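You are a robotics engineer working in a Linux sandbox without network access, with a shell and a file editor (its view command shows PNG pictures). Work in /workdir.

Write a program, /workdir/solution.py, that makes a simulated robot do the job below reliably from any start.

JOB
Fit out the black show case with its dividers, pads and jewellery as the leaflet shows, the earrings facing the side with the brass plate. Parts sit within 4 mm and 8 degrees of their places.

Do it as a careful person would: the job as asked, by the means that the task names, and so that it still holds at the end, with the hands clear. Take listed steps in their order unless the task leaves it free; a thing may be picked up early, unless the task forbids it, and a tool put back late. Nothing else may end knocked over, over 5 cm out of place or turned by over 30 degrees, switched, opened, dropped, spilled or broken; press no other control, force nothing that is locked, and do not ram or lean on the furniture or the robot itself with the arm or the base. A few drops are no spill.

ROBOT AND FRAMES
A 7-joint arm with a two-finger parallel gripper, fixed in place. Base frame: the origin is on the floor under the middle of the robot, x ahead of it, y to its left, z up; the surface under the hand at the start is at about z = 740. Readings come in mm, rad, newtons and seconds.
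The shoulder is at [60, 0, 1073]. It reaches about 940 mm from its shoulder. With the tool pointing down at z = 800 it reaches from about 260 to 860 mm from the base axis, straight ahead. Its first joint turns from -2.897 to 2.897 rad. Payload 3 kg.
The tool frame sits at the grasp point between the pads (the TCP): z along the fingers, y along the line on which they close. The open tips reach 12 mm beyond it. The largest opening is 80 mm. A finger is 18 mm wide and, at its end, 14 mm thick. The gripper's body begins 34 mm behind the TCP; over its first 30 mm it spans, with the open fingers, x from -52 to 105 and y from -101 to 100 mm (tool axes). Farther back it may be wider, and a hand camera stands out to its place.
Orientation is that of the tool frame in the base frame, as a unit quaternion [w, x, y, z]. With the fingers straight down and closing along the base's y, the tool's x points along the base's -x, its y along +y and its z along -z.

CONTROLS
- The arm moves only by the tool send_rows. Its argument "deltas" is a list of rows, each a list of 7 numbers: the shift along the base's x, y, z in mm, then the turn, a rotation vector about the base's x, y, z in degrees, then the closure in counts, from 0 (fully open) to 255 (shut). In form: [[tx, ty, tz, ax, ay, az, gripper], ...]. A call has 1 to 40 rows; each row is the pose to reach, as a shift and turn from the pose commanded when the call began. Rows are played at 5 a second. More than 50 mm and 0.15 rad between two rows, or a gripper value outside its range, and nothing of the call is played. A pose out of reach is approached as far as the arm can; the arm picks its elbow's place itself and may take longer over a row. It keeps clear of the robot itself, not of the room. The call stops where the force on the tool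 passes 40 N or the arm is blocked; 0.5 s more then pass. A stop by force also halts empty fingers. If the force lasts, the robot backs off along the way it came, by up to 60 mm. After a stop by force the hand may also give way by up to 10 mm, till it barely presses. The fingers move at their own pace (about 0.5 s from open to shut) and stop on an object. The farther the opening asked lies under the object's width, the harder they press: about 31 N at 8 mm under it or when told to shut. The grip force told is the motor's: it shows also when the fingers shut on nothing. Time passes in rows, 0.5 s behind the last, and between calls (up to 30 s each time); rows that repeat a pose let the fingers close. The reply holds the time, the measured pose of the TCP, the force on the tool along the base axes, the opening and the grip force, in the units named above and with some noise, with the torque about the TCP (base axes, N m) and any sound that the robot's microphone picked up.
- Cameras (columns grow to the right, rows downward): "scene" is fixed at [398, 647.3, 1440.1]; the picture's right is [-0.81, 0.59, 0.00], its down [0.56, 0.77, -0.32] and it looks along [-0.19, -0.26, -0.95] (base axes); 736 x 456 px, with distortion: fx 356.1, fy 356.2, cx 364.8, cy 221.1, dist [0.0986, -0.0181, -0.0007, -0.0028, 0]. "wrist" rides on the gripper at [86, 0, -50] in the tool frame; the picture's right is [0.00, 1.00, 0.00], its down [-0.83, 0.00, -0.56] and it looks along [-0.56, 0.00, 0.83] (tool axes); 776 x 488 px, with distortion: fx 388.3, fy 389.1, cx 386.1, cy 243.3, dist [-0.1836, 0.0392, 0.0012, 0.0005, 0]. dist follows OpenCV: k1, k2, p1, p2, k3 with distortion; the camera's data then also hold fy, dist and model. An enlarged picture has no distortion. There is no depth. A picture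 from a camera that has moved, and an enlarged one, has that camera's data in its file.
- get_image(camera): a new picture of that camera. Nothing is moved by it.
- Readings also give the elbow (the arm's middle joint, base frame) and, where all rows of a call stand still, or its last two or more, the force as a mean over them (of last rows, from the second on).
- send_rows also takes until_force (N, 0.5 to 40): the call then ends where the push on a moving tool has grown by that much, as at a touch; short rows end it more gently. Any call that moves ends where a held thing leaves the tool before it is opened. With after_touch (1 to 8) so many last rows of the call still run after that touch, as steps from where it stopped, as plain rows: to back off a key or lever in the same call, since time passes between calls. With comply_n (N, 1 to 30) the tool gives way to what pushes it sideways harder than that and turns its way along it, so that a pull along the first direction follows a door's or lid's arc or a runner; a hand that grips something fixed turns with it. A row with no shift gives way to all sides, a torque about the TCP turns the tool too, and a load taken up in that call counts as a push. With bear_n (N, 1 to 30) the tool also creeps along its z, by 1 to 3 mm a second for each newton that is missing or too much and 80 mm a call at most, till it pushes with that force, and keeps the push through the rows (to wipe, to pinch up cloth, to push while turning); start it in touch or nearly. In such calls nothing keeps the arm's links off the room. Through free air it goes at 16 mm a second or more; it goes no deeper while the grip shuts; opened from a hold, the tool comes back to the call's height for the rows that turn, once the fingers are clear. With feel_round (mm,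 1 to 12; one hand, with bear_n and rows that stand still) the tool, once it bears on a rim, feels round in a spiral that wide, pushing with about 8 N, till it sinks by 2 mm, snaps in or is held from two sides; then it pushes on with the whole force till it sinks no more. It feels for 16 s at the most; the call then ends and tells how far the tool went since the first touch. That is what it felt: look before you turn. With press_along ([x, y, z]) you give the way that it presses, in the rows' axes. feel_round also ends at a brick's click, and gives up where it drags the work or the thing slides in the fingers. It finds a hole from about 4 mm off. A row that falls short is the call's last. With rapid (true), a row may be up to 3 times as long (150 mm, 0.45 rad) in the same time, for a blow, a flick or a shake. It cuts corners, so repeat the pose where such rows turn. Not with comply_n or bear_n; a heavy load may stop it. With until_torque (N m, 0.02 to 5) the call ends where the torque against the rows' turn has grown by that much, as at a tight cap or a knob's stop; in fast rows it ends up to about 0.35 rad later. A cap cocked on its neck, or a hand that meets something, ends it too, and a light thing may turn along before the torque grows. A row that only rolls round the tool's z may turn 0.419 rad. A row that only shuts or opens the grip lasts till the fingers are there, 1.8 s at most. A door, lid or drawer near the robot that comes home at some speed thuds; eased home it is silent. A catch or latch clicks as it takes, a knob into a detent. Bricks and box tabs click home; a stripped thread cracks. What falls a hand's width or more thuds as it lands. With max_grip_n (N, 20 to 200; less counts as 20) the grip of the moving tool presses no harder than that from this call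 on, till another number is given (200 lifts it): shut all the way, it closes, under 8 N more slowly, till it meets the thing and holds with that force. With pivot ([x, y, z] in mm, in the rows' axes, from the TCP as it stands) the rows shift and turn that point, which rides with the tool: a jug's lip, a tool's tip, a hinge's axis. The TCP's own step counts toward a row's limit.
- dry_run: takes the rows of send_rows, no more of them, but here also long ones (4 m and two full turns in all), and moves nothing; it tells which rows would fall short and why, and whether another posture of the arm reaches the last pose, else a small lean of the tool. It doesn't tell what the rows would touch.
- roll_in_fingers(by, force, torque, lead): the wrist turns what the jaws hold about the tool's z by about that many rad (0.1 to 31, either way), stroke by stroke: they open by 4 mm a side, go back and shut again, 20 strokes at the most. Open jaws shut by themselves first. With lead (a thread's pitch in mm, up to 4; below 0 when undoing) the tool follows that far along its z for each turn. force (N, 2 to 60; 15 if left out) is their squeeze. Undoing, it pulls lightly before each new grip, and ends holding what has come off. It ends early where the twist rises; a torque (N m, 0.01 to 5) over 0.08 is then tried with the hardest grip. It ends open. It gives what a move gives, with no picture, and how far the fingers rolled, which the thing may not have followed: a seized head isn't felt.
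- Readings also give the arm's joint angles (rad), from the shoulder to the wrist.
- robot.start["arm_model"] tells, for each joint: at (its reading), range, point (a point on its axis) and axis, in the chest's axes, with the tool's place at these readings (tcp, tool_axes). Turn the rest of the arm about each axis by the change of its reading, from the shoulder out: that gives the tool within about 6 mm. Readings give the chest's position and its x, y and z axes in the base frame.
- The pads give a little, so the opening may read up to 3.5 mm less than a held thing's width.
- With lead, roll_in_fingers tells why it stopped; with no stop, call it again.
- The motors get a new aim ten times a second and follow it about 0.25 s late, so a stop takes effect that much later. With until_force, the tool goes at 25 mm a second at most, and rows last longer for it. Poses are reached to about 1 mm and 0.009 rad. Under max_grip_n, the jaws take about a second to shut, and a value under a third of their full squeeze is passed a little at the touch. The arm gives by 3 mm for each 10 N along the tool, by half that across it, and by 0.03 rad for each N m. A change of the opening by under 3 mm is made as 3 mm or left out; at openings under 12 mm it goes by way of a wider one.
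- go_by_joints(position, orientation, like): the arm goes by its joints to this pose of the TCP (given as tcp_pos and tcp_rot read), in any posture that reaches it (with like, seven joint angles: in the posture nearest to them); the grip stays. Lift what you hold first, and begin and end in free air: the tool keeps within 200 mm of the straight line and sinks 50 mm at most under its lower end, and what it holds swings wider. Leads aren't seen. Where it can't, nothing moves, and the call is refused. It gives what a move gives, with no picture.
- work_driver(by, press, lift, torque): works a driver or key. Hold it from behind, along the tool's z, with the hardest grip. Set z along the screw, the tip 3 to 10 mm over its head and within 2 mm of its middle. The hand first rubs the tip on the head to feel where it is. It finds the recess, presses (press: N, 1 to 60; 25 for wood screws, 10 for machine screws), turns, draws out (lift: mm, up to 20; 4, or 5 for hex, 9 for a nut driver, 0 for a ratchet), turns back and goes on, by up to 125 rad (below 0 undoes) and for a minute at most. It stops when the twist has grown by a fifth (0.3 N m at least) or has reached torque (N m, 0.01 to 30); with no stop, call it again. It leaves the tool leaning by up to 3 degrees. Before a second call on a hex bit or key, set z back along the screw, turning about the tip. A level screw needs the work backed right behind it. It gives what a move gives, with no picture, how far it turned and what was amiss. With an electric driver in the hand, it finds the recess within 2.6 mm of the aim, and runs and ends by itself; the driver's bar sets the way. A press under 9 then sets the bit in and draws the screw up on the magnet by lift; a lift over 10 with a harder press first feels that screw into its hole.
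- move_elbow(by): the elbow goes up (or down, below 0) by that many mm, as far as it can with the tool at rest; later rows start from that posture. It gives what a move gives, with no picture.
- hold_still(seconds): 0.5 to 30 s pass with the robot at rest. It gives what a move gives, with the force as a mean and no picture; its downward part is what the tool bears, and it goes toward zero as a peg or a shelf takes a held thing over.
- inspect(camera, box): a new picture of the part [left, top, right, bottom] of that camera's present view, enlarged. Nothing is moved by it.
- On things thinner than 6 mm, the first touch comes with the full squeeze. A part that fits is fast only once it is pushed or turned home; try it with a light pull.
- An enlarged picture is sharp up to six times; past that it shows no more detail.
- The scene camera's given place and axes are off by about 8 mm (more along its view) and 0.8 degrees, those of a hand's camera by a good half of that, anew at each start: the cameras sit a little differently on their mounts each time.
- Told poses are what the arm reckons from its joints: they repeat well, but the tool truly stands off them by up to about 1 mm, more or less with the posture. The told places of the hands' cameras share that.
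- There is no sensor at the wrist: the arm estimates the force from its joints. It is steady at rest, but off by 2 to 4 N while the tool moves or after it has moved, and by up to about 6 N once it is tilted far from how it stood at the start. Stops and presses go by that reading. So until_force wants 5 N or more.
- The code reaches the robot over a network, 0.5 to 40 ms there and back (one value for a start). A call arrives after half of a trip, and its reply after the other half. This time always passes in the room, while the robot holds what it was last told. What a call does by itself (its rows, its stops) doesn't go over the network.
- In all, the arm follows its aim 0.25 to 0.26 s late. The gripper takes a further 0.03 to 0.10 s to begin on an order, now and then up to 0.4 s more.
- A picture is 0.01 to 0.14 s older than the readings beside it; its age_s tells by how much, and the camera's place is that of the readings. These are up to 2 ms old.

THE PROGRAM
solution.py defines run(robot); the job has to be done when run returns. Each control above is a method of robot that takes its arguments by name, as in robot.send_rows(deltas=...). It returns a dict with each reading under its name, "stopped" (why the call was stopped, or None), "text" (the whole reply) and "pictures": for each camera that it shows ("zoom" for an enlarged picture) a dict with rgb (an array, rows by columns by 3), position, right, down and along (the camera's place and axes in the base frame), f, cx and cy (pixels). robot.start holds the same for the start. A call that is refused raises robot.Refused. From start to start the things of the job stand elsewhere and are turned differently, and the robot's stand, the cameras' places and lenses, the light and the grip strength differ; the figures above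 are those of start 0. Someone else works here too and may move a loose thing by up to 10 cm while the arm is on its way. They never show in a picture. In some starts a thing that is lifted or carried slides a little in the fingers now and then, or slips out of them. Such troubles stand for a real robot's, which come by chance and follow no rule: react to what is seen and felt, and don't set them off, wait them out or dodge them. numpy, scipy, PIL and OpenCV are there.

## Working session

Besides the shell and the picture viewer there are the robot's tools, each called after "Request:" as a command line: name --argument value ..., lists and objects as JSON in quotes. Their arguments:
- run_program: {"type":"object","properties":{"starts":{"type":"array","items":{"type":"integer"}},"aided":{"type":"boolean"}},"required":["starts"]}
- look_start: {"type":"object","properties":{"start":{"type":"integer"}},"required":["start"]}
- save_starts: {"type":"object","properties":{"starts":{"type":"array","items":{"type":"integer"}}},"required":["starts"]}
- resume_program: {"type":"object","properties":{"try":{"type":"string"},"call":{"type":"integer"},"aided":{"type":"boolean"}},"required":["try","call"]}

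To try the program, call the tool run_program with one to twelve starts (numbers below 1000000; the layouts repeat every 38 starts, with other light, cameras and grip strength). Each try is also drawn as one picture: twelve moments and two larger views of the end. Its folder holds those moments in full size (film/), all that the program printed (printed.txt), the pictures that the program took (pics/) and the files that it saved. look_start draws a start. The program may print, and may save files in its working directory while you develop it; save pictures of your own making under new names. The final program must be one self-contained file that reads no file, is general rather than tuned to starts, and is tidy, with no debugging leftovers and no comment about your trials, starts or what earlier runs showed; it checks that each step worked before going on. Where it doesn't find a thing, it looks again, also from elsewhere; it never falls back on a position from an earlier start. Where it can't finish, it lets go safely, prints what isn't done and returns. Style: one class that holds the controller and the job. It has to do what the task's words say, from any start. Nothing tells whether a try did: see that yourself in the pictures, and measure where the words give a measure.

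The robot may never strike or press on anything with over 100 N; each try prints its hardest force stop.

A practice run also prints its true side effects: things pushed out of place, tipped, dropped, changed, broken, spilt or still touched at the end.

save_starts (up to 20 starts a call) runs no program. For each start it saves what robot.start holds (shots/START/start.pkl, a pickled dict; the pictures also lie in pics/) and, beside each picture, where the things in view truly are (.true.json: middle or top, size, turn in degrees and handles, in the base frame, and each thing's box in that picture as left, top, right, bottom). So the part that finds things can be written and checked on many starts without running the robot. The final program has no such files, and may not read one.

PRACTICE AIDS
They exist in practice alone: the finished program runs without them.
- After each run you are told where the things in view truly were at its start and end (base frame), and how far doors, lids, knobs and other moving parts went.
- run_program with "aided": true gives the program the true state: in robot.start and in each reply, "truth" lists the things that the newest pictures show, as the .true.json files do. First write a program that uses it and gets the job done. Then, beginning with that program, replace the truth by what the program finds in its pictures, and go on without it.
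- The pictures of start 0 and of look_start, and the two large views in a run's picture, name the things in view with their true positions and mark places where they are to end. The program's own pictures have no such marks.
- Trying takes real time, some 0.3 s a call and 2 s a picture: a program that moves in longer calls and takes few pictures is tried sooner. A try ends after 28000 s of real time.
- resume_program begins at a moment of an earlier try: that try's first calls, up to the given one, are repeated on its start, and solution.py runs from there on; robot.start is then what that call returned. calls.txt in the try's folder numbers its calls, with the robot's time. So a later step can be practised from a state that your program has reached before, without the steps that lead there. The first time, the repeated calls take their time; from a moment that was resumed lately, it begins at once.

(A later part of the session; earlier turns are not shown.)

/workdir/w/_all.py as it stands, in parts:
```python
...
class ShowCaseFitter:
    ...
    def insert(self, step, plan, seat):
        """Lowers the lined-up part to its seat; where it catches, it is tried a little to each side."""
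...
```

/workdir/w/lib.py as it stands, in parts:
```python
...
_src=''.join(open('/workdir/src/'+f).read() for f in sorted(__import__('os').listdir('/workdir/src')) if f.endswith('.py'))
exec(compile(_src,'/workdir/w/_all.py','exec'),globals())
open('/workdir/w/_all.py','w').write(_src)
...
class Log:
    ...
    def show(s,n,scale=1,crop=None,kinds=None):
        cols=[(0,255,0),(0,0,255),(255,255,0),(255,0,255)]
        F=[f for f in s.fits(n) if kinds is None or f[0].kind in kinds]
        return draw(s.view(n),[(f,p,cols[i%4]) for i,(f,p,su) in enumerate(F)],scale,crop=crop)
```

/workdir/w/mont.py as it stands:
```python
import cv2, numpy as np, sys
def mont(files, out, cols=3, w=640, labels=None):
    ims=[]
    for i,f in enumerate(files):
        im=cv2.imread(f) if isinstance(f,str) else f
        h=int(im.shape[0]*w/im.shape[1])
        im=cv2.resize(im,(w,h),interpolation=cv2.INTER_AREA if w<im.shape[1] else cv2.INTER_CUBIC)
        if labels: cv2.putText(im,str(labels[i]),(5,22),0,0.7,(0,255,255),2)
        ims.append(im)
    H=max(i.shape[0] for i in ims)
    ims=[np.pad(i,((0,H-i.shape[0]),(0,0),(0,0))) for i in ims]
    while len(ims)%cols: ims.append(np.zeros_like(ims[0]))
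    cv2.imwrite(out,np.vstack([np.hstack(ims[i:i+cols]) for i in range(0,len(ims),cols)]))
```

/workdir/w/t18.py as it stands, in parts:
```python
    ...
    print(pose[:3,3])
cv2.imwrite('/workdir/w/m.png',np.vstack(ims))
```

Request:
run_program --starts '[165,190,193,196,199,202,205,208,211,214,217,220]' --aided true

```text
start 165: the program ran to its end; ended at 1096 s after 740 calls; force stops 0; side effects: none; picture: runs/020_start165/film.png
truly, at the start (base frame, mm): black show case middle [607.0, 394.0, 764.0], turned -45.0 degrees; long divider middle [507.0, 295.0, 765.0], turned -45.0 degrees; short divider middle [483.0, 270.0, 765.0], turned -45.0 degrees; short divider middle [458.0, 246.0, 765.0], turned -45.0 degrees; cream slotted pad middle [498.0, 567.0, 758.0], turned -45.0 degrees; pink earring card middle [896.0, 167.0, 785.0], turned -45.0 degrees; cream slotted pad middle [477.0, 688.0, 757.0], turned 73.0 degrees; black earring card middle [777.0, 288.0, 785.0], turned -45.0 degrees; cream slotted pad middle [394.0, 495.0, 758.0], turned 172.0 degrees; teal earring card middle [837.0, 227.0, 785.0], turned -45.0 degrees; blue finger pad middle [341.0, 633.0, 770.0], turned 136.0 degrees; gold band ring middle [257.0, 500.0, 753.0], turned -83.0 degrees; narrow gold bangle middle [276.0, 390.0, 754.0], turned -115.0 degrees; blue finger pad middle [702.0, 206.0, 770.0], turned -45.0 degrees; silver band ring middle [359.0, 300.0, 750.0], turned 26.0 degrees; narrow silver bangle middle [638.0, 68.0, 755.0], turned -112.0 degrees
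truly, at the end (base frame, mm): black show case middle [607.0, 394.0, 764.0], turned -45.0 degrees; long divider middle [607.0, 394.0, 766.0], turned -45.0 degrees; short divider middle [635.0, 366.0, 766.0], turned -135.0 degrees; short divider middle [578.0, 422.0, 766.0], turned -135.0 degrees; cream slotted pad middle [634.0, 422.0, 764.0], turned -45.0 degrees; pink earring card middle [896.0, 167.0, 785.0], turned -45.0 degrees; cream slotted pad middle [537.0, 765.0, 750.0], turned 77.0 degrees; black earring card middle [746.0, 270.0, 757.0], turned -46.0 degrees; cream slotted pad middle [578.0, 479.0, 764.0], turned 135.0 degrees; teal earring card middle [837.0, 227.0, 785.0], turned -45.0 degrees; blue finger pad middle [636.0, 309.0, 776.0], turned 135.0 degrees; gold band ring middle [523.0, 423.0, 764.0], turned -93.0 degrees; narrow gold bangle middle [578.0, 365.0, 778.0], turned -122.0 degrees; blue finger pad middle [522.0, 423.0, 776.0], turned -45.0 degrees; silver band ring middle [419.0, 328.0, 760.0], turned -116.0 degrees; narrow silver bangle middle [578.0, 366.0, 766.0], turned 112.0 degrees
FAILED cream cream
FAILED ring silver
FAILED card black
FAILED card pink
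seated 11 real 1680

start 190: the program ran to its end; ended at 1171 s after 859 calls; force stops 0; side effects: none; picture: runs/020_start190/film.png
truly, at the start (base frame, mm): black show case middle [608.0, 396.0, 764.0], turned -45.0 degrees; long divider middle [509.0, 297.0, 765.0], turned -45.0 degrees; short divider middle [484.0, 272.0, 765.0], turned -45.0 degrees; short divider middle [460.0, 247.0, 765.0], turned -45.0 degrees; cream slotted pad middle [521.0, 602.0, 758.0], turned 150.0 degrees; pink earring card middle [899.0, 170.0, 785.0], turned -45.0 degrees; cream slotted pad middle [421.0, 647.0, 758.0], turned -45.0 degrees; black earring card middle [778.0, 291.0, 785.0], turned -45.0 degrees; cream slotted pad middle [395.0, 517.0, 758.0], turned 76.0 degrees; teal earring card middle [839.0, 230.0, 785.0], turned -45.0 degrees; blue finger pad middle [296.0, 607.0, 770.0], turned 56.0 degrees; gold band ring middle [375.0, 712.0, 753.0], turned -167.0 degrees; narrow gold bangle middle [309.0, 392.0, 755.0], turned 88.0 degrees; blue finger pad middle [704.0, 209.0, 770.0], turned -45.0 degrees; silver band ring middle [443.0, 209.0, 744.0], turned 143.0 degrees; narrow silver bangle middle [630.0, 153.0, 755.0], turned -112.0 degrees
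truly, at the end (base frame, mm): black show case middle [608.0, 396.0, 764.0], turned -45.0 degrees; long divider middle [608.0, 396.0, 766.0], turned -45.0 degrees; short divider middle [637.0, 368.0, 766.0], turned -135.0 degrees; short divider middle [580.0, 424.0, 766.0], turned -135.0 degrees; cream slotted pad middle [693.0, 367.0, 764.0], turned -45.0 degrees; pink earring card middle [760.0, 86.0, 752.0], turned -48.0 degrees; cream slotted pad middle [637.0, 424.0, 764.0], turned -45.0 degrees; black earring card middle [672.0, 344.0, 778.0], turned -45.0 degrees; cream slotted pad middle [580.0, 481.0, 764.0], turned 135.0 degrees; teal earring card middle [827.0, 319.0, 752.0], turned -45.0 degrees; blue finger pad middle [524.0, 424.0, 776.0], turned 45.0 degrees; gold band ring middle [524.0, 425.0, 764.0], turned -179.0 degrees; narrow gold bangle middle [580.0, 368.0, 778.0], turned 78.0 degrees; blue finger pad middle [637.0, 312.0, 776.0], turned -45.0 degrees; silver band ring middle [636.0, 312.0, 764.0], turned -139.0 degrees; narrow silver bangle middle [579.0, 368.0, 766.0], turned -143.0 degrees
FAILED card black
FAILED card teal
FAILED card pink
home True
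seated 13 real 1524

start 193: the program ran to its end; ended at 1439 s after 929 calls; force stops 0; side effects: none; picture: runs/020_start193/film.png
truly, at the start (base frame, mm): black show case middle [449.0, 481.0, 764.0], turned -46.0 degrees; long divider middle [348.0, 385.0, 765.0], turned -46.0 degrees; short divider middle [322.0, 360.0, 765.0], turned -46.0 degrees; short divider middle [297.0, 336.0, 765.0], turned -46.0 degrees; cream slotted pad middle [342.0, 793.0, 754.0], turned -47.0 degrees; pink earring card middle [734.0, 249.0, 785.0], turned -46.0 degrees; cream slotted pad middle [267.0, 737.0, 758.0], turned -46.0 degrees; black earring card middle [617.0, 372.0, 785.0], turned -46.0 degrees; cream slotted pad middle [238.0, 618.0, 758.0], turned -64.0 degrees; teal earring card middle [675.0, 310.0, 785.0], turned -46.0 degrees; blue finger pad middle [82.0, 662.0, 770.0], turned 22.0 degrees; gold band ring middle [208.0, 510.0, 753.0], turned -55.0 degrees; narrow gold bangle middle [84.0, 502.0, 752.0], turned -163.0 degrees; blue finger pad middle [476.0, 169.0, 770.0], turned -46.0 degrees; silver band ring middle [466.0, 267.0, 753.0], turned -171.0 degrees; narrow silver bangle middle [533.0, 106.0, 755.0], turned 31.0 degrees
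truly, at the end (base frame, mm): black show case middle [449.0, 481.0, 764.0], turned -46.0 degrees; long divider middle [449.0, 481.0, 766.0], turned -46.0 degrees; short divider middle [476.0, 453.0, 766.0], turned -136.0 degrees; short divider middle [421.0, 510.0, 766.0], turned -136.0 degrees; cream slotted pad middle [429.0, 659.0, 775.0], turned -47.0 degrees; pink earring card middle [697.0, 310.0, 776.0], turned -47.0 degrees; cream slotted pad middle [478.0, 510.0, 764.0], turned -46.0 degrees; black earring card middle [519.0, 451.0, 768.0], turned -88.0 degrees; cream slotted pad middle [422.0, 568.0, 764.0], turned -46.0 degrees; teal earring card middle [675.0, 311.0, 785.0], turned -47.0 degrees; blue finger pad middle [475.0, 396.0, 776.0], turned -46.0 degrees; gold band ring middle [365.0, 512.0, 764.0], turned -99.0 degrees; narrow gold bangle middle [419.0, 454.0, 778.0], turned 176.0 degrees; blue finger pad middle [365.0, 512.0, 776.0], turned -46.0 degrees; silver band ring middle [476.0, 396.0, 764.0], turned -155.0 degrees; narrow silver bangle middle [421.0, 455.0, 766.0], turned 52.0 degrees
FAILED cream cream
FAILED card black
FAILED card pink
home True
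seated 12 real 2071

start 196: the program ran to its end; ended at 1264 s after 883 calls; force stops 0; side effects: none; picture: runs/020_start196/film.png
truly, at the start (base frame, mm): black show case middle [530.0, 400.0, 764.0], turned -47.0 degrees; long divider middle [427.0, 305.0, 765.0], turned -47.0 degrees; short divider middle [401.0, 281.0, 765.0], turned -47.0 degrees; short divider middle [376.0, 257.0, 765.0], turned -47.0 degrees; cream slotted pad middle [457.0, 742.0, 749.0], turned -48.0 degrees; pink earring card middle [811.0, 164.0, 785.0], turned -47.0 degrees; cream slotted pad middle [352.0, 658.0, 758.0], turned -47.0 degrees; black earring card middle [696.0, 288.0, 785.0], turned -47.0 degrees; cream slotted pad middle [368.0, 500.0, 758.0], turned 131.0 degrees; teal earring card middle [754.0, 226.0, 785.0], turned -47.0 degrees; blue finger pad middle [254.0, 540.0, 770.0], turned -4.0 degrees; gold band ring middle [285.0, 376.0, 753.0], turned -81.0 degrees; narrow gold bangle middle [275.0, 714.0, 755.0], turned 93.0 degrees; blue finger pad middle [633.0, 208.0, 770.0], turned 120.0 degrees; silver band ring middle [674.0, 133.0, 753.0], turned -136.0 degrees; narrow silver bangle middle [590.0, 61.0, 755.0], turned 71.0 degrees
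truly, at the end (base frame, mm): black show case middle [530.0, 400.0, 764.0], turned -47.0 degrees; long divider middle [428.0, 304.0, 765.0], turned -47.0 degrees; short divider middle [401.0, 281.0, 765.0], turned -47.0 degrees; short divider middle [557.0, 371.0, 766.0], turned -137.0 degrees; cream slotted pad middle [613.0, 369.0, 764.0], turned -47.0 degrees; pink earring card middle [502.0, 484.0, 794.0], turned -47.0 degrees; cream slotted pad middle [558.0, 427.0, 764.0], turned -47.0 degrees; black earring card middle [555.0, 425.0, 794.0], turned -47.0 degrees; cream slotted pad middle [505.0, 486.0, 764.0], turned 133.0 degrees; teal earring card middle [611.0, 367.0, 794.0], turned -47.0 degrees; blue finger pad middle [445.0, 432.0, 776.0], turned -47.0 degrees; gold band ring middle [445.0, 433.0, 764.0], turned -10.0 degrees; narrow gold bangle middle [500.0, 374.0, 778.0], turned 0.0 degrees; blue finger pad middle [555.0, 315.0, 776.0], turned 133.0 degrees; silver band ring middle [596.0, 253.0, 753.0], turned -136.0 degrees; narrow silver bangle middle [500.0, 374.0, 766.0], turned 92.0 degrees
FAILED long pale wood
FAILED short pale wood
FAILED ring silver
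seated 13 real 1743

start 199: the program ran to its end; ended at 1092 s after 729 calls; force stops 0; side effects: none; picture: runs/020_start199/film.png
truly, at the start (base frame, mm): black show case middle [578.0, 285.0, 764.0], turned -45.0 degrees; long divider middle [478.0, 186.0, 765.0], turned -45.0 degrees; short divider middle [453.0, 161.0, 765.0], turned -45.0 degrees; short divider middle [429.0, 137.0, 765.0], turned -45.0 degrees; cream slotted pad middle [493.0, 468.0, 758.0], turned -132.0 degrees; pink earring card middle [867.0, 58.0, 785.0], turned -45.0 degrees; cream slotted pad middle [435.0, 560.0, 758.0], turned 33.0 degrees; black earring card middle [748.0, 178.0, 785.0], turned -45.0 degrees; cream slotted pad middle [391.0, 381.0, 758.0], turned -45.0 degrees; teal earring card middle [807.0, 118.0, 785.0], turned -45.0 degrees; blue finger pad middle [271.0, 558.0, 770.0], turned 124.0 degrees; gold band ring middle [176.0, 380.0, 753.0], turned 175.0 degrees; narrow gold bangle middle [299.0, 335.0, 755.0], turned -102.0 degrees; blue finger pad middle [699.0, 105.0, 770.0], turned 59.0 degrees; silver band ring middle [344.0, 247.0, 753.0], turned 98.0 degrees; narrow silver bangle middle [670.0, -112.0, 755.0], turned -77.0 degrees
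truly, at the end (base frame, mm): black show case middle [578.0, 285.0, 764.0], turned -45.0 degrees; long divider middle [578.0, 285.0, 766.0], turned -45.0 degrees; short divider middle [606.0, 257.0, 766.0], turned -135.0 degrees; short divider middle [550.0, 313.0, 766.0], turned -135.0 degrees; cream slotted pad middle [606.0, 313.0, 764.0], turned -45.0 degrees; pink earring card middle [746.0, -61.0, 752.0], turned -45.0 degrees; cream slotted pad middle [662.0, 257.0, 764.0], turned -45.0 degrees; black earring card middle [626.0, 250.0, 780.0], turned -44.0 degrees; cream slotted pad middle [550.0, 370.0, 764.0], turned -46.0 degrees; teal earring card middle [770.0, 225.0, 752.0], turned -135.0 degrees; blue finger pad middle [494.0, 314.0, 776.0], turned 135.0 degrees; gold band ring middle [495.0, 314.0, 764.0], turned 168.0 degrees; narrow gold bangle middle [299.0, 335.0, 755.0], turned -102.0 degrees; blue finger pad middle [605.0, 200.0, 776.0], turned 45.0 degrees; silver band ring middle [606.0, 201.0, 764.0], turned 95.0 degrees; narrow silver bangle middle [670.0, -112.0, 755.0], turned -77.0 degrees
FAILED red red
FAILED card black
FAILED card teal
FAILED card pink
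home True
seated 10 real 1605

start 202: the program ran to its end; ended at 1221 s after 874 calls; force stops 0; side effects: none; picture: runs/020_start202/film.png
truly, at the start (base frame, mm): black show case middle [515.0, 341.0, 764.0], turned -48.0 degrees; long divider middle [411.0, 247.0, 765.0], turned -48.0 degrees; short divider middle [385.0, 224.0, 765.0], turned -48.0 degrees; short divider middle [359.0, 200.0, 765.0], turned -48.0 degrees; cream slotted pad middle [415.0, 520.0, 758.0], turned -48.0 degrees; pink earring card middle [793.0, 100.0, 785.0], turned -48.0 degrees; cream slotted pad middle [340.0, 624.0, 758.0], turned 5.0 degrees; black earring card middle [680.0, 226.0, 785.0], turned -48.0 degrees; cream slotted pad middle [313.0, 472.0, 758.0], turned -88.0 degrees; teal earring card middle [737.0, 163.0, 785.0], turned -48.0 degrees; blue finger pad middle [172.0, 565.0, 770.0], turned 80.0 degrees; gold band ring middle [259.0, 304.0, 753.0], turned -47.0 degrees; narrow gold bangle middle [126.0, 449.0, 755.0], turned -102.0 degrees; blue finger pad middle [601.0, 149.0, 770.0], turned -48.0 degrees; silver band ring middle [458.0, 141.0, 753.0], turned 163.0 degrees; narrow silver bangle middle [584.0, -37.0, 755.0], turned -141.0 degrees
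truly, at the end (base frame, mm): black show case middle [515.0, 341.0, 764.0], turned -48.0 degrees; long divider middle [515.0, 342.0, 766.0], turned -48.0 degrees; short divider middle [542.0, 312.0, 766.0], turned -138.0 degrees; short divider middle [489.0, 371.0, 766.0], turned -138.0 degrees; cream slotted pad middle [545.0, 368.0, 764.0], turned -48.0 degrees; pink earring card middle [673.0, -16.0, 752.0], turned -49.0 degrees; cream slotted pad middle [599.0, 308.0, 764.0], turned -48.0 degrees; black earring card middle [566.0, 295.0, 779.0], turned -48.0 degrees; cream slotted pad middle [492.0, 428.0, 764.0], turned -48.0 degrees; teal earring card middle [596.0, 306.0, 794.0], turned -48.0 degrees; blue finger pad middle [540.0, 255.0, 776.0], turned 42.0 degrees; gold band ring middle [410.0, 364.0, 771.0], turned -8.0 degrees; narrow gold bangle middle [486.0, 315.0, 778.0], turned -130.0 degrees; blue finger pad middle [432.0, 375.0, 776.0], turned -48.0 degrees; silver band ring middle [540.0, 255.0, 764.0], turned 111.0 degrees; narrow silver bangle middle [486.0, 314.0, 766.0], turned -119.0 degrees
FAILED ring gold
FAILED card black
FAILED card pink
home True
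seated 13 real 1599

start 205: the program ran to its end; ended at 1277 s after 895 calls; force stops 0; side effects: none; picture: runs/020_start205/film.png
truly, at the start (base frame, mm): black show case middle [591.0, 428.0, 764.0], turned -45.0 degrees; long divider middle [491.0, 330.0, 765.0], turned -45.0 degrees; short divider middle [466.0, 305.0, 765.0], turned -45.0 degrees; short divider middle [441.0, 280.0, 765.0], turned -45.0 degrees; cream slotted pad middle [483.0, 602.0, 758.0], turned -45.0 degrees; pink earring card middle [880.0, 200.0, 785.0], turned -45.0 degrees; cream slotted pad middle [422.0, 720.0, 758.0], turned 13.0 degrees; black earring card middle [760.0, 321.0, 785.0], turned -45.0 degrees; cream slotted pad middle [404.0, 525.0, 758.0], turned -45.0 degrees; teal earring card middle [820.0, 260.0, 785.0], turned -45.0 degrees; blue finger pad middle [297.0, 479.0, 770.0], turned -127.0 degrees; gold band ring middle [386.0, 387.0, 753.0], turned -46.0 degrees; narrow gold bangle middle [221.0, 555.0, 755.0], turned 61.0 degrees; blue finger pad middle [685.0, 240.0, 770.0], turned -45.0 degrees; silver band ring middle [852.0, 129.0, 753.0], turned 78.0 degrees; narrow silver bangle middle [621.0, 81.0, 755.0], turned 55.0 degrees
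truly, at the end (base frame, mm): black show case middle [591.0, 428.0, 764.0], turned -45.0 degrees; long divider middle [591.0, 428.0, 766.0], turned -45.0 degrees; short divider middle [467.0, 305.0, 765.0], turned -45.0 degrees; short divider middle [563.0, 457.0, 766.0], turned -135.0 degrees; cream slotted pad middle [619.0, 457.0, 764.0], turned -45.0 degrees; pink earring card middle [729.0, 162.0, 766.0], turned -46.0 degrees; cream slotted pad middle [675.0, 399.0, 764.0], turned -45.0 degrees; black earring card middle [638.0, 198.0, 757.0], turned -46.0 degrees; cream slotted pad middle [563.0, 513.0, 764.0], turned -45.0 degrees; teal earring card middle [643.0, 183.0, 760.0], turned -55.0 degrees; blue finger pad middle [506.0, 458.0, 776.0], turned -135.0 degrees; gold band ring middle [506.0, 457.0, 764.0], turned -56.0 degrees; narrow gold bangle middle [562.0, 401.0, 778.0], turned 49.0 degrees; blue finger pad middle [619.0, 343.0, 776.0], turned -45.0 degrees; silver band ring middle [619.0, 344.0, 764.0], turned 83.0 degrees; narrow silver bangle middle [562.0, 400.0, 766.0], turned 76.0 degrees
FAILED short pale wood
FAILED card black
FAILED card teal
FAILED card pink
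home False
seated 12 real 1743

start 208: the program did not end by itself; ended at 609 s after 379 calls; force stops 0; side effects: none; picture: runs/020_start208/film.png
truly, at the start (base frame, mm): black show case middle [507.0, 353.0, 764.0], turned -44.0 degrees; long divider middle [409.0, 252.0, 765.0], turned -44.0 degrees; short divider middle [384.0, 227.0, 765.0], turned -44.0 degrees; short divider middle [360.0, 202.0, 765.0], turned -44.0 degrees; cream slotted pad middle [395.0, 525.0, 758.0], turned -44.0 degrees; pink earring card middle [800.0, 131.0, 785.0], turned -44.0 degrees; cream slotted pad middle [330.0, 650.0, 758.0], turned -70.0 degrees; black earring card middle [678.0, 249.0, 785.0], turned -44.0 degrees; cream slotted pad middle [318.0, 446.0, 758.0], turned -44.0 degrees; teal earring card middle [739.0, 190.0, 785.0], turned -44.0 degrees; blue finger pad middle [261.0, 549.0, 770.0], turned -99.0 degrees; gold band ring middle [265.0, 275.0, 753.0], turned -156.0 degrees; narrow gold bangle middle [165.0, 421.0, 755.0], turned 180.0 degrees; blue finger pad middle [590.0, 160.0, 770.0], turned 112.0 degrees; silver band ring middle [425.0, 96.0, 750.0], turned 103.0 degrees; narrow silver bangle middle [570.0, 3.0, 755.0], turned -32.0 degrees
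truly, at the end (base frame, mm): black show case middle [507.0, 353.0, 764.0], turned -44.0 degrees; long divider middle [507.0, 353.0, 766.0], turned -44.0 degrees; short divider middle [385.0, 228.0, 765.0], turned -44.0 degrees; short divider middle [478.0, 381.0, 766.0], turned -134.0 degrees; cream slotted pad middle [534.0, 382.0, 764.0], turned -44.0 degrees; pink earring card middle [800.0, 130.0, 785.0], turned -44.0 degrees; cream slotted pad middle [442.0, 512.0, 774.0], turned -134.0 degrees; black earring card middle [678.0, 249.0, 785.0], turned -44.0 degrees; cream slotted pad middle [477.0, 438.0, 764.0], turned -44.0 degrees; teal earring card middle [739.0, 190.0, 785.0], turned -44.0 degrees; blue finger pad middle [261.0, 549.0, 770.0], turned -99.0 degrees; gold band ring middle [265.0, 275.0, 753.0], turned -156.0 degrees; narrow gold bangle middle [165.0, 421.0, 755.0], turned 180.0 degrees; blue finger pad middle [590.0, 160.0, 770.0], turned 112.0 degrees; silver band ring middle [425.0, 96.0, 750.0], turned 103.0 degrees; narrow silver bangle middle [570.0, 3.0, 755.0], turned -32.0 degrees
FAILED short pale wood

start 211: the program ran to its end; ended at 1319 s after 952 calls; force stops 0; side effects: none; picture: runs/020_start211/film.png
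truly, at the start (base frame, mm): black show case middle [575.0, -12.0, 764.0], turned -89.0 degrees; long divider middle [435.0, -14.0, 765.0], turned -89.0 degrees; short divider middle [400.0, -14.0, 765.0], turned -89.0 degrees; short divider middle [365.0, -15.0, 765.0], turned -89.0 degrees; cream slotted pad middle [617.0, 189.0, 758.0], turned -89.0 degrees; pink earring card middle [627.0, -376.0, 785.0], turned -89.0 degrees; cream slotted pad middle [616.0, 299.0, 758.0], turned -89.0 degrees; black earring card middle [624.0, -206.0, 785.0], turned -89.0 degrees; cream slotted pad middle [445.0, 185.0, 758.0], turned -176.0 degrees; teal earring card middle [625.0, -291.0, 785.0], turned -89.0 degrees; blue finger pad middle [501.0, 340.0, 770.0], turned 67.0 degrees; gold band ring middle [363.0, 218.0, 753.0], turned 82.0 degrees; narrow gold bangle middle [354.0, 289.0, 755.0], turned -89.0 degrees; blue finger pad middle [371.0, -227.0, 770.0], turned -119.0 degrees; silver band ring middle [379.0, 133.0, 753.0], turned 38.0 degrees; narrow silver bangle middle [520.0, -406.0, 755.0], turned 128.0 degrees
truly, at the end (base frame, mm): black show case middle [575.0, -12.0, 764.0], turned -89.0 degrees; long divider middle [576.0, -12.0, 766.0], turned -89.0 degrees; short divider middle [400.0, -14.0, 765.0], turned -89.0 degrees; short divider middle [575.0, 28.0, 766.0], turned -179.0 degrees; cream slotted pad middle [616.0, -11.0, 764.0], turned -89.0 degrees; pink earring card middle [611.0, 68.0, 794.0], turned -89.0 degrees; cream slotted pad middle [617.0, -91.0, 764.0], turned 91.0 degrees; black earring card middle [450.0, -169.0, 752.0], turned -91.0 degrees; cream slotted pad middle [615.0, 68.0, 764.0], turned -89.0 degrees; teal earring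 card middle [669.0, -195.0, 752.0], turned -179.0 degrees; blue finger pad middle [537.0, -92.0, 776.0], turned 91.0 degrees; gold band ring middle [535.0, 69.0, 764.0], turned 69.0 degrees; narrow gold bangle middle [536.0, -12.0, 778.0], turned -108.0 degrees; blue finger pad middle [535.0, 68.0, 776.0], turned -89.0 degrees; silver band ring middle [537.0, -92.0, 764.0], turned -134.0 degrees; narrow silver bangle middle [536.0, -12.0, 766.0], turned 153.0 degrees
FAILED short pale wood
FAILED card black
FAILED card teal
home True
seated 13 real 1688

start 214: the program did not end by itself; ended at 493 s after 365 calls; force stops 0; side effects: none; picture: runs/020_start214/film.png
truly, at the start (base frame, mm): black show case middle [555.0, -54.0, 764.0], turned -88.0 degrees; long divider middle [416.0, -58.0, 765.0], turned -88.0 degrees; short divider middle [381.0, -59.0, 765.0], turned -88.0 degrees; short divider middle [346.0, -60.0, 765.0], turned -88.0 degrees; cream slotted pad middle [585.0, 157.0, 758.0], turned -65.0 degrees; pink earring card middle [612.0, -417.0, 785.0], turned -88.0 degrees; cream slotted pad middle [596.0, 277.0, 758.0], turned -8.0 degrees; black earring card middle [607.0, -247.0, 785.0], turned -88.0 degrees; cream slotted pad middle [484.0, 144.0, 758.0], turned -88.0 degrees; teal earring card middle [610.0, -332.0, 785.0], turned -88.0 degrees; blue finger pad middle [413.0, 330.0, 770.0], turned 150.0 degrees; gold band ring middle [428.0, 206.0, 753.0], turned -6.0 degrees; narrow gold bangle middle [311.0, 146.0, 754.0], turned -93.0 degrees; blue finger pad middle [497.0, -255.0, 770.0], turned -88.0 degrees; silver band ring middle [333.0, -371.0, 753.0], turned 89.0 degrees; narrow silver bangle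 middle [339.0, -297.0, 755.0], turned 169.0 degrees
truly, at the end (base frame, mm): black show case middle [556.0, -54.0, 764.0], turned -88.0 degrees; long divider middle [556.0, -53.0, 766.0], turned -88.0 degrees; short divider middle [557.0, -94.0, 766.0], turned -178.0 degrees; short divider middle [555.0, -14.0, 766.0], turned -178.0 degrees; cream slotted pad middle [585.0, 155.0, 758.0], turned -65.0 degrees; pink earring card middle [612.0, -417.0, 785.0], turned -88.0 degrees; cream slotted pad middle [597.0, 277.0, 758.0], turned -8.0 degrees; black earring card middle [607.0, -247.0, 785.0], turned -88.0 degrees; cream slotted pad middle [594.0, 28.0, 764.0], turned -88.0 degrees; teal earring card middle [609.0, -332.0, 785.0], turned -88.0 degrees; blue finger pad middle [413.0, 330.0, 770.0], turned 150.0 degrees; gold band ring middle [428.0, 206.0, 753.0], turned -6.0 degrees; narrow gold bangle middle [310.0, 146.0, 754.0], turned -93.0 degrees; blue finger pad middle [497.0, -255.0, 770.0], turned -88.0 degrees; silver band ring middle [333.0, -371.0, 753.0], turned 89.0 degrees; narrow silver bangle middle [339.0, -297.0, 755.0], turned 169.0 degrees

start 217: the program ran to its end; ended at 3285 s after 2382 calls; force stops 0; side effects: none; picture: runs/020_start217/film.png
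truly, at the start (base frame, mm): black show case middle [485.0, 379.0, 764.0], turned -46.0 degrees; long divider middle [383.0, 282.0, 765.0], turned -46.0 degrees; short divider middle [358.0, 258.0, 765.0], turned -46.0 degrees; short divider middle [333.0, 234.0, 765.0], turned -46.0 degrees; cream slotted pad middle [379.0, 555.0, 758.0], turned -46.0 degrees; pink earring card middle [770.0, 146.0, 785.0], turned -46.0 degrees; cream slotted pad middle [327.0, 666.0, 758.0], turned 124.0 degrees; black earring card middle [652.0, 269.0, 785.0], turned -46.0 degrees; cream slotted pad middle [276.0, 474.0, 758.0], turned 63.0 degrees; teal earring card middle [711.0, 208.0, 785.0], turned -46.0 degrees; blue finger pad middle [186.0, 612.0, 770.0], turned 19.0 degrees; gold band ring middle [154.0, 516.0, 753.0], turned -161.0 degrees; narrow gold bangle middle [175.0, 407.0, 755.0], turned 162.0 degrees; blue finger pad middle [576.0, 189.0, 770.0], turned -46.0 degrees; silver band ring middle [613.0, 49.0, 753.0], turned -173.0 degrees; narrow silver bangle middle [455.0, 99.0, 755.0], turned -72.0 degrees
truly, at the end (base frame, mm): black show case middle [486.0, 380.0, 764.0], turned -46.0 degrees; long divider middle [382.0, 283.0, 765.0], turned -46.0 degrees; short divider middle [358.0, 258.0, 765.0], turned -46.0 degrees; short divider middle [514.0, 352.0, 766.0], turned -136.0 degrees; cream slotted pad middle [515.0, 408.0, 764.0], turned -46.0 degrees; pink earring card middle [457.0, 463.0, 794.0], turned -46.0 degrees; cream slotted pad middle [570.0, 350.0, 764.0], turned -46.0 degrees; black earring card middle [556.0, 347.0, 777.0], turned -82.0 degrees; cream slotted pad middle [460.0, 466.0, 764.0], turned 134.0 degrees; teal earring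 card middle [707.0, 211.0, 785.0], turned -46.0 degrees; blue finger pad middle [512.0, 294.0, 776.0], turned -46.0 degrees; gold band ring middle [402.0, 412.0, 764.0], turned -169.0 degrees; narrow gold bangle middle [457.0, 353.0, 778.0], turned 149.0 degrees; blue finger pad middle [402.0, 411.0, 776.0], turned -46.0 degrees; silver band ring middle [511.0, 294.0, 764.0], turned -168.0 degrees; narrow silver bangle middle [457.0, 352.0, 766.0], turned -27.0 degrees
FAILED long pale wood
FAILED short pale wood
FAILED card black
FAILED card teal
home True
seated 12 real 4016

start 220: the program ran to its end; ended at 1327 s after 920 calls; force stops 1, the hardest at 73 N; side effects: none; picture: runs/020_start220/film.png
truly, at the start (base frame, mm): black show case middle [476.0, 315.0, 764.0], turned -46.0 degrees; long divider middle [375.0, 219.0, 765.0], turned -46.0 degrees; short divider middle [349.0, 195.0, 765.0], turned -46.0 degrees; short divider middle [324.0, 171.0, 765.0], turned -46.0 degrees; cream slotted pad middle [371.0, 491.0, 758.0], turned -46.0 degrees; pink earring card middle [761.0, 82.0, 785.0], turned -46.0 degrees; cream slotted pad middle [378.0, 629.0, 754.0], turned 19.0 degrees; black earring card middle [644.0, 206.0, 785.0], turned -46.0 degrees; cream slotted pad middle [291.0, 415.0, 758.0], turned -46.0 degrees; teal earring card middle [702.0, 144.0, 785.0], turned -46.0 degrees; blue finger pad middle [162.0, 519.0, 770.0], turned -104.0 degrees; gold band ring middle [232.0, 358.0, 753.0], turned 7.0 degrees; narrow gold bangle middle [74.0, 392.0, 754.0], turned 137.0 degrees; blue finger pad middle [602.0, 133.0, 770.0], turned 103.0 degrees; silver band ring middle [530.0, -68.0, 753.0], turned -157.0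 degrees; narrow silver bangle middle [469.0, -14.0, 755.0], turned 96.0 degrees
truly, at the end (base frame, mm): black show case middle [449.0, 302.0, 764.0], turned -46.0 degrees; long divider middle [376.0, 220.0, 765.0], turned -46.0 degrees; short divider middle [349.0, 195.0, 765.0], turned -46.0 degrees; short divider middle [324.0, 171.0, 765.0], turned -46.0 degrees; cream slotted pad middle [478.0, 330.0, 764.0], turned -47.0 degrees; pink earring card middle [711.0, -109.0, 743.0], turned 132.0 degrees; cream slotted pad middle [533.0, 273.0, 764.0], turned -46.0 degrees; black earring card middle [513.0, 315.0, 774.0], turned -134.0 degrees; cream slotted pad middle [422.0, 388.0, 764.0], turned -46.0 degrees; teal earring card middle [502.0, 279.0, 779.0], turned 49.0 degrees; blue finger pad middle [365.0, 333.0, 776.0], turned -136.0 degrees; gold band ring middle [366.0, 334.0, 764.0], turned -1.0 degrees; narrow gold bangle middle [420.0, 276.0, 778.0], turned 114.0 degrees; blue finger pad middle [476.0, 217.0, 776.0], turned 134.0 degrees; silver band ring middle [476.0, 218.0, 764.0], turned -139.0 degrees; narrow silver bangle middle [421.0, 276.0, 766.0], turned 99.0 degrees
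FAILED long pale wood
FAILED short pale wood
FAILED short pale wood
FAILED card black
FAILED card teal
FAILED card pink
home True
seated 10 real 1824
```

```bash
cd /workdir/runs; for s in 208 214; do echo == $s; tail -3 020_start$s/printed.txt | cut -c1-300; tail -8 020_start$s/dev.txt | cut -c1-220; tail -2 020_start$s/calls.txt; done; echo == 220; sed -n 2,16p 020_start220/dev.txt | cut -c1-200; grep -n "passed\|40 N\|force" 020_start220/dev.txt | cut -c1-300; echo == 211;  grep -A12 "step 2 " 020_start211/dev.txt | cut -c1-200
```

```text
== 208
FAILED short pale wood
   ! call 343 stopped in row 8: touch F [0.7, -1.8, -4.3] open 31.9 at [437.8, 515.2, 796.7] 
   take cream plan(c3.6 lean 28/0 yaw 45/-44 open 32) -> False crea:0.29 crea:0.20 crea:0.78 crea:0.41 crea:0.56 crea:0.42 open 31.9 v76
   examine cream -> view77 crea:0.80 crea:0.32  v77
  STRAY cream found [441.28 512.12 773.74] tilt 28 board [-158.  134.   34.] truth ([441.0, 513.0, 774.0], -134.0, 28)
   plan cream cream/cream -> plan(c3.6 lean 28/0 yaw 46/-44 open 32)   v77
   ! call 365 stopped in row 8: touch F [-0.5, -2.6, -2.3] open 31.9 at [437.6, 515.4, 796.6] 
      elbow -88.1
      elbow -63.7 P(403.0 240.8 1064.0 y-134.67 t167.3) P(402.7 241.1 1064.5 y-134.42 t167.4)
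378 608.5 s hold_still
379 608.6 s get_image
== 214
   check_seat cream cream/cream -> True case:0.83 case:0.83 crea:0.80 crea:0.81  v69
== step 4 cream/cream call 342 t 464 real 778
   examine cream -> view70 crea:0.86  v70
   plan cream cream/cream -> plan(c0.4 lean 0/0 yaw 115/92 open 32)   v70
   take cream plan(c0.4 lean 0/0 yaw 115/92 open 32) -> True crea:0.84 open 19.2 v71
DROP cream at [587.6  96.5 825.4]
   travel P(595.6 -52.5 834.1 y-88.37 t180.0) -> False   v71
   line_up cream/cream P(0.0 0.0 0.0 y180.00 t0.0) -> None   v71
364 493.0 s hold_still
365 493.0 s get_image
== 220
== step 0 long/pale wood call 32 t 40 real 165
   refit pale wood long 4 -> False long:0.99  v8
   refit pale wood long 4 -> False long:0.99 long:0.99  v11
   refit pale wood long 4 -> False long:0.99 long:0.99  v15
      elbow 113
      elbow 41.7 P(216.4 254.2 1062.6 y-136.41 t167.7) P(216.3 254.3 1062.7 y-136.32 t167.6)
   refit pale wood long 4 -> False long:0.99 long:0.99  v21
   refit pale wood long 4 -> False long:0.98 long:0.98  v25
   examine pale wood long -> None ring:0.95 ring:0.85 ring:0.95 long:0.95 long:0.98 long:0.98  v25
  STRAY pale wood long MISSING [375.55 219.43 763.85] tilt -1 board [ -0. -75.  24.] truth ([375.0, 219.0, 765.0], -46.0, 0)
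   fit_part long/pale wood -> False ring:0.95 ring:0.85 ring:0.95 long:0.95 long:0.98 long:0.98  v25
FAILED long pale wood
== step 1 short/pale wood call 105 t 176 real 345
   refit pale wood short 4 -> False shor:0.97 shor:0.97  v29
      elbow 79.2
133:   ! call 413 stopped in row 2: the force on the tool passed its limit at 73 N (the readings are from after the stop); the commanded pose is now the measured one F [0.0, 1.9, 0.1] open 0.0 at [674.1, -0.8, 799.5] 
== 211
== step 2 short/pale wood call 165 t 248 real 415
      elbow -126
      elbow -125 P(358.9 -17.6 927.8 y-179.20 t175.6) P(358.4 -18.0 927.7 y-179.18 t175.8)
   refit pale wood short 4 -> False shor:0.98  v40
      elbow -119
      elbow -65.7 P(380.4 -2.7 1014.6 y140.87 t168.1) P(380.6 -3.1 1014.8 y140.79 t168.2)
      elbow -90.9
      elbow -71.8 P(385.8 -32.1 1014.3 y-139.33 t168.3) P(385.8 -31.8 1014.8 y-139.21 t168.2)
      elbow -123
      elbow -121 P(357.7 -17.9 928.0 y-179.19 t175.6) P(358.0 -17.9 928.3 y-179.06 t175.8)
   refit pale wood short 4 -> False shor:0.98 shor:0.98  v43
      elbow -106
      elbow -35.2 P(437.3 -23.4 1077.3 y-178.99 t168.2) P(437.4 -23.9 1077.9 y-179.21 t168.2)
```

```bash
cd /workdir/runs; sed -n 118,142p 020_start220/dev.txt | cut -c1-220; grep -h "STRAY\|^DROP\|FAILED" 020_start*/dev.txt | grep -v "pale wood" | grep STRAY | grep -v card | awk '{$1=""; print}' | sed 's/  */ /g; s/\.0//g' | grep -v "tilt 0 .*, 0)$" | cut -c1-150; grep -h "^DROP" 020_start*/dev.txt | awk '{print $2,$3}' | sed 's/ at//' | sort | uniq -c; free -g
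```

```text
      held 0.928 0.931 P(0.7 -0.4 0.3 y0.18 t0.9) P(0.7 -0.4 0.3 y0.17 t0.9)
      miss [  0.61  -0.83 -32.41   0.98  -1.18 -31.  ]
      held 0.937 0.94 P(0.6 -0.4 0.4 y0.17 t0.9) P(0.6 -0.4 0.4 y0.17 t1.0)
      miss [ 0.53  0.19  0.06  1.   -0.28  0.43]
      held 0.939 0.939 P(0.6 -0.4 0.4 y0.19 t1.0) P(0.6 -0.4 0.4 y0.18 t1.0)
      miss [ 0.07  0.13 -0.68 -0.01  0.21 -0.15]
   ! call 394 stopped in row 18: touch F [0.5, 2.0, 2.0] open 14.3 at [364.3, 334.3, 780.4] 
      insert None -0.385 [0.5 2.  2. ]
      seat [-0.07  0.18  0.41] 2.45 0.793
   check_seat blue blue/blue -> True case:0.88 case:0.88 blue:0.79 blue:0.79  v89
== step 7 red/red call 400 t 614 real 952
   examine red -> view90 red:0.81  v90
   plan red red/red -> plan(c0.1 lean 0/0 yaw 39/44 open 60)   v90
   take red plan(c0.1 lean 0/0 yaw 39/44 open 60) -> True red:0.78 open 46.7 v91
DROP red at [672.7  -2.4 794.3]
   ! call 413 stopped in row 2: the force on the tool passed its limit at 73 N (the readings are from after the stop); the commanded pose is now the measured one F [0.0, 1.9, 0.1] open 0.0 at [674.1, -0.8, 799.5] 
   examine red -> view94 long:0.96 shor:0.90 red:0.79 red:0.79 red:0.81 red:0.81  v94
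  STRAY red found [680.13 -11.69 767.46] tilt 0 board [377. -13.  28.] truth None
   plan red red/red -> plan(c0.1 lean 0/0 yaw 39/44 open 60)   v94
   take red plan(c0.1 lean 0/0 yaw 39/44 open 60) -> True red:0.79 red:0.79 open 46.4 v95
      held 0.185 0.765 P(3.1 0.1 1.4 y1.17 t0.5) P(2.1 -0.2 6.5 y-2.71 t0.2)
      miss [ -1.54   0.67 -30.88   1.83  -2.56 -30.48]
      held 0.8 0.8 P(0.0 0.0 -0.0 y-0.01 t0.0) P(0.0 0.0 -0.0 y-0.01 t0.0)
      miss [ 2.21 -0.29 -5.04  2.61 -0.68 -5.13]
      held 0.788 0.789 P(0.0 -0.1 -0.1 y-0.03 t0.0) P(0.0 -0.1 -0.1 y-0.03 t0.0)
 cream found [4813 489.66 776.69] tilt 26 board [-156. 43. 37.] truth ([481, 489, 776], 150, 26)
 red found [819.16 54.77 768.23] tilt 0 board [390. -24. 28.] truth None
 silver bangle found [605.32 246.14 772.48] tilt 39 board [104. -41. 32.] truth ([605, 246, 773], -97, 40)
 silver ring found [564.13 488.71 769.8 ] tilt 67 board [-97. 101. 30.] truth ([419, 328, 760], -116, 90)
 silver ring found [564.83 487.81 7705] tilt 67 board [-96. 101. 30.] truth ([419, 328, 760], -116, 90)
 cream found [467.47 503.65 773.61] tilt 18 board [-175. 42. 34.] truth ([468, 504, 774], 97, 18)
 silver bangle found [596.97 317.21 783.95] tilt 3 board [48. 2. 44.] truth ([597, 317, 784], -104, 3)
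 cream found [4002 568.55 786.8 ] tilt 0 board [-97. 90. 48.] truth ([400, 568, 788], -47, 2)
 cream found [428.6 658.64 774.58] tilt 33 board [-142. 173. 36.] truth ([429, 659, 775], -46, 33)
 cream found [428.56 658.79 774.14] tilt 33 board [-143. 173. 35.] truth ([429, 659, 775], -46, 33)
 red found [539.47 339.98 783.97] tilt 22 board [165. 33. 45.] truth None
 cream found [472.91 478.89 778.78] tilt 26 board [-97. 77. 39.] truth ([473, 479, 779], 133, 26)
 red found [688.94 110.69 773.38] tilt 11 board [320. -14. 34.] truth None
 cream found [451.67 391.96 773.39] tilt 22 board [-165. 51. 35.] truth ([452, 392, 775], -122, 22)
 red MISSING [629.39 155.96 828.35] tilt -1 board [128. 11. 90.] truth None
 red found [647.24 45.37 767.77] tilt 0 board [308. -35. 28.] truth None
 gold ring found [592.63 489.88 777.45] tilt 58 board [-59. 222. 37.] truth ([410, 364, 771], -8, 90)
 gold ring found [592.68 489.91 777.48] tilt 58 board [-59. 222. 37.] truth ([410, 364, 771], -8, 90)
 silver ring found [5002 202.82 753.49] tilt 0 board [ 93. -39. 14.] truth ([500, 202, 753], 104, 180)
 cream found [457.1 5213 773.5 ] tilt 25 board [-160. 35. 35.] truth ([458, 520, 775], -56, 25)
 cream found [523. 583.68 775.7 ] tilt 23 board [-158. 126. 37.] truth ([524, 583, 777], -13, 23)
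 red found [736.36 115.34 766.38] tilt 0 board [325. -51. 28.] truth None
 cream found [458.95 439.55 787.45] tilt 0 board [-95. 94. 48.] truth ([459, 440, 788], -45, 2)
 cream found [439.96 511.99 773.23] tilt 27 board [-159. 133. 34.] truth ([440, 512, 774], -134, 27)
 cream found [439.5 512.23 773.35] tilt 27 board [-160. 133. 34.] truth ([440, 513, 774], -134, 27)
 cream found [440.5 512.76 773.62] tilt 28 board [-159. 134. 34.] truth ([441, 513, 774], -135, 27)
 cream found [441.28 512.12 773.74] tilt 28 board [-158. 134. 34.] truth ([441, 513, 774], -134, 28)
 blue found [ 440.12 -1095 775.49] tilt 8 board [ 95. -71. 36.] truth ([441, -109, 776], -106, 8)
 red found [ 460.9 -228.47 766.76] tilt 0 board [215. -53. 27.] truth None
 silver ring found [419.21 125.56 753.13] tilt 0 board [-140. -89. 14.] truth ([420, 125, 753], -108, 180)
 blue found [468.84 315.32 798.33] tilt 2 board [35. 10. 60.] truth ([469, 315, 799], -48, 2)
 red found [579.22 213.43 766.99] tilt 0 board [185. 19. 28.] truth None
 silver bangle found [454.32 210.42 767.12] tilt 29 board [101. -73. 28.] truth ([454, 210, 769], -75, 29)
 cream found [333.8 415.86 772.37] tilt 26 board [-171. 31. 32.] truth ([333, 415, 774], -46, 26)
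 cream found [3792 629.29 753.59] tilt 6 board [-295. 210. 13.] truth ([378, 629, 754], 19, 6)
 blue found [358.24 345.43 788.67] tilt 23 board [-103. -0. 49.] truth ([358, 344, 791], -127, 23)
 red found [680.13 -11.69 767.46] tilt 0 board [377. -13. 28.] truth None
 silver bangle found [446.61 142.61 772.86] tilt 41 board [105. -76. 33.] truth ([446, 142, 773], 99, 41)
     10 black card
     20 blue
     34 cream
      9 gold bangle
     10 gold ring
      9 pink card
     10 red
      9 silver bangle
     10 silver ring
      8 teal card
               total        used        free      shared  buff/cache   available
Mem:               3           0           3           0           0           3
Swap:              0           0           0
```

```bash
cd /workdir/runs; grep -A24 "step 5 " 020_start165/dev.txt | cut -c1-200; echo; grep -A16 "step 7 " 020_start199/dev.txt | cut -c1-200; echo;  grep -A26 "step 10 " 020_start202/dev.txt | grep -v "^      " | cut -c1-200; echo; grep -B8 "FAILED ring" 020_start196/dev.txt | cut -c1-200
```

```text
== step 5 cream/cream call 223 t 332 real 486
   examine cream -> view48 crea:0.91 crea:0.91  v48
   dry would fall short: row 5, 6, 7, 8 (row 5: joint 7 at its end (1 is at the shoulder); short by 1.0 mm and 0.785 rad; another posture of the arm reaches the last pose)
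   dry would fall short: row 5, 6 (row 5: joint 7 at its end (1 is at the shoulder); short by 1.0 mm and 0.785 rad; another posture of the arm reaches the last pose)
   dry would fall short: row 5, 6, 7, 8 (row 5: joint 7 at its end (1 is at the shoulder); short by 1.0 mm and 0.681 rad; another posture of the arm reaches the last pose)
   dry would fall short: row 5, 6 (row 5: joint 7 at its end (1 is at the shoulder); short by 1.0 mm and 0.681 rad; another posture of the arm reaches the last pose)
   plan cream cream/cream -> None   v48
   dry would fall short: row 5, 6, 7 (row 5: joint 7 at its end (1 is at the shoulder); short by 0.0 mm and 0.157 rad; another posture of the arm reaches the last pose)
   dry would fall short: row 5, 6 (row 5: joint 7 at its end (1 is at the shoulder); short by 0.0 mm and 0.157 rad; another posture of the arm reaches the last pose)
   plan cream -> plan(c13.5 lean 8/16 yaw 53/45 open 40)   v48
   take cream plan(c13.5 lean 8/16 yaw 53/45 open 40) -> False  open 40.1 v49
   bring_nearer cream view48 -> True   v49
   refit cream 4 -> False crea:0.07 crea:0.05  v50
   examine cream -> view53 crea:0.81 crea:0.81 crea:0.48 crea:0.48 crea:0.79 crea:0.79  v53
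  STRAY cream found [536.1  765.74 749.98] tilt 0 board [-314.  276.   10.] truth ([537.0, 765.0, 750.0], 77.0, 0)
   plan cream cream/cream -> None   v53
   fit_part cream/cream -> False crea:0.81 crea:0.81 crea:0.48 crea:0.48 crea:0.79 crea:0.79  v53
FAILED cream cream
== step 6 blue/blue call 254 t 362 real 539
   examine blue -> view54 blue:0.87  v54
   plan blue blue/blue -> plan(c0.1 lean 0/0 yaw 60/60 open 27)   v54
   take blue plan(c0.1 lean 0/0 yaw 60/60 open 27) -> True blue:0.87 open 15.0 v55
DROP blue at [662.4 254.6 829.9]
   travel P(522.1 423.0 840.2 y-120.13 t180.0) -> False   v55
   line_up blue/blue P(0.0 0.0 0.0 y180.00 t0.0) -> None   v55

== step 7 red/red call 339 t 476 real 638
   examine red -> view71 red:0.70  v71
   plan red red/red -> plan(c3.4 lean 0/0 yaw 39/90 open 60)   v71
   take red plan(c3.4 lean 0/0 yaw 39/90 open 60) -> True red:0.74 open 46.5 v72
DROP red at [630.6 155.1 841.2]
   travel P(549.9 256.9 845.8 y-90.18 t180.0) -> False   v72
   line_up red/red P(0.0 0.0 0.0 y-90.00 t0.0) -> None   v72
   examine red -> None red:0.53 red:0.37 red:0.43 red:0.49 red:0.26 red:0.53  v85
  STRAY red MISSING [629.39 155.96 828.35] tilt -1 board [128.  11.  90.] truth None
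   fit_part red/red -> False red:0.53 red:0.37 red:0.43 red:0.49 red:0.26 red:0.53  v85
FAILED red red
== step 8 blue/blue call 407 t 630 real 1058
   examine blue -> view86 blue:0.87  v86
   plan blue blue/blue -> plan(c0.1 lean 0/0 yaw 46/30 open 27)   v86
   take blue plan(c0.1 lean 0/0 yaw 46/30 open 27) -> True blue:0.87 open 15.0 v87
      held 0.917 0.918 P(0.1 0.2 -0.7 y-1.53 t0.2) P(0.1 0.2 -0.7 y-1.54 t0.2)
      miss [ -2.26   0.79 -32.22  -0.19  -1.23 -32.14]

== step 10 ring/gold call 552 t 776 real 1042
   examine gold ring -> view118 ring:0.85  v118
   plan gold ring ring/gold -> plan(c0.3 lean 0/0 yaw 86/72 open 34 drop2)   v118
   take gold ring plan(c0.3 lean 0/0 yaw 86/72 open 34 drop2) -> True ring:0.91 open 21.2 v119
DROP gold ring at [431.7 374.5 845.9]
   travel P(432.1 374.7 846.1 y-108.09 t180.0) -> False   v119
   line_up ring/gold P(0.0 0.0 0.0 y165.00 t0.0) -> None   v119
   examine gold ring -> view122 ring:1.00 ring:0.39 ring:0.40 ring:1.00 ring:0.42 ring:0.33  v122
  STRAY gold ring found [592.63 489.88 777.45] tilt 58 board [-59. 222.  37.] truth ([410.0, 364.0, 771.0], -8.0, 90)
   plan gold ring ring/gold -> None   v122
   plan gold ring -> None   v122
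   bring_nearer gold ring view122 -> False   v122
   examine gold ring -> view123 ring:1.00 ring:0.34 ring:0.31  v123
  STRAY gold ring found [592.68 489.91 777.48] tilt 58 board [-59. 222.  37.] truth ([410.0, 364.0, 771.0], -8.0, 90)
   plan gold ring ring/gold -> None   v123
   fit_part ring/gold -> False ring:1.00 ring:0.42 ring:0.33 ring:1.00 ring:0.34 ring:0.31  v123
FAILED ring gold
== step 11 bangle/gold call 584 t 822 real 1112
   examine gold bangle -> view124 bang:0.74  v124
   plan gold bangle bangle/gold -> plan(c0.1 lean 0/0 yaw 102/72 open 69 drop2)   v124
   take gold bangle plan(c0.1 lean 0/0 yaw 102/72 open 69 drop2) -> True bang:0.76 open 58.3 v125
DROP gold bangle at [216.  415.8 826. ]
   travel P(485.5 315.2 845.1 y-108.09 t180.0) -> False   v125
   line_up bangle/gold P(0.0 0.0 0.0 y150.00 t0.0) -> None   v125
   examine gold bangle -> view128 bang:0.59 bang:0.62 bang:0.72 bang:0.71  v128

  STRAY silver ring found [595.62 252.42 753.04] tilt 0 board [153.  13.  14.] truth ([596.0, 253.0, 753.0], -136.0, 0)
   plan silver ring ring/silver -> None   v146
   plan silver ring -> None   v146
   bring_nearer silver ring view146 -> False   v146
   examine silver ring -> view147 ring:0.94 ring:0.93  v147
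  STRAY silver ring found [595.65 252.43 753.03] tilt 0 board [153.  13.  14.] truth ([596.0, 253.0, 753.0], -136.0, 0)
   plan silver ring ring/silver -> None   v147
   fit_part ring/silver -> False ring:0.88 ring:0.83 ring:0.95 ring:0.95 ring:0.94 ring:0.93  v147
FAILED ring silver
```

```bash
cd /workdir; export OMP_NUM_THREADS=1; cat > /tmp/s.py <<'EOF'
import sys; sys.path.insert(0,'/workdir/w')
from lib import *
ims=[];lab=[]
for r,ns in (('020_start199',(73,74)),('020_start165',(48,53)),('020_start202',(120,122)),('020_start196',(146,)),('020_start193',None)):
    L=Log(r)
    if ns is None:
        import re
        t=open(f'/workdir/runs/{r}/dev.txt').read(); ns=[int(re.findall(r' v(\d+)',t[:t.index('FAILED cream')])[-1])]
    for n in ns: ims.append(L.show(n,1,kinds=('red','cream','ring'))); lab.append(r[-3:]+':%d'%n)
mont(ims,'/workdir/w/m.png',2,700,lab)
EOF
python /tmp/s.py
```

```text
(no output)
```

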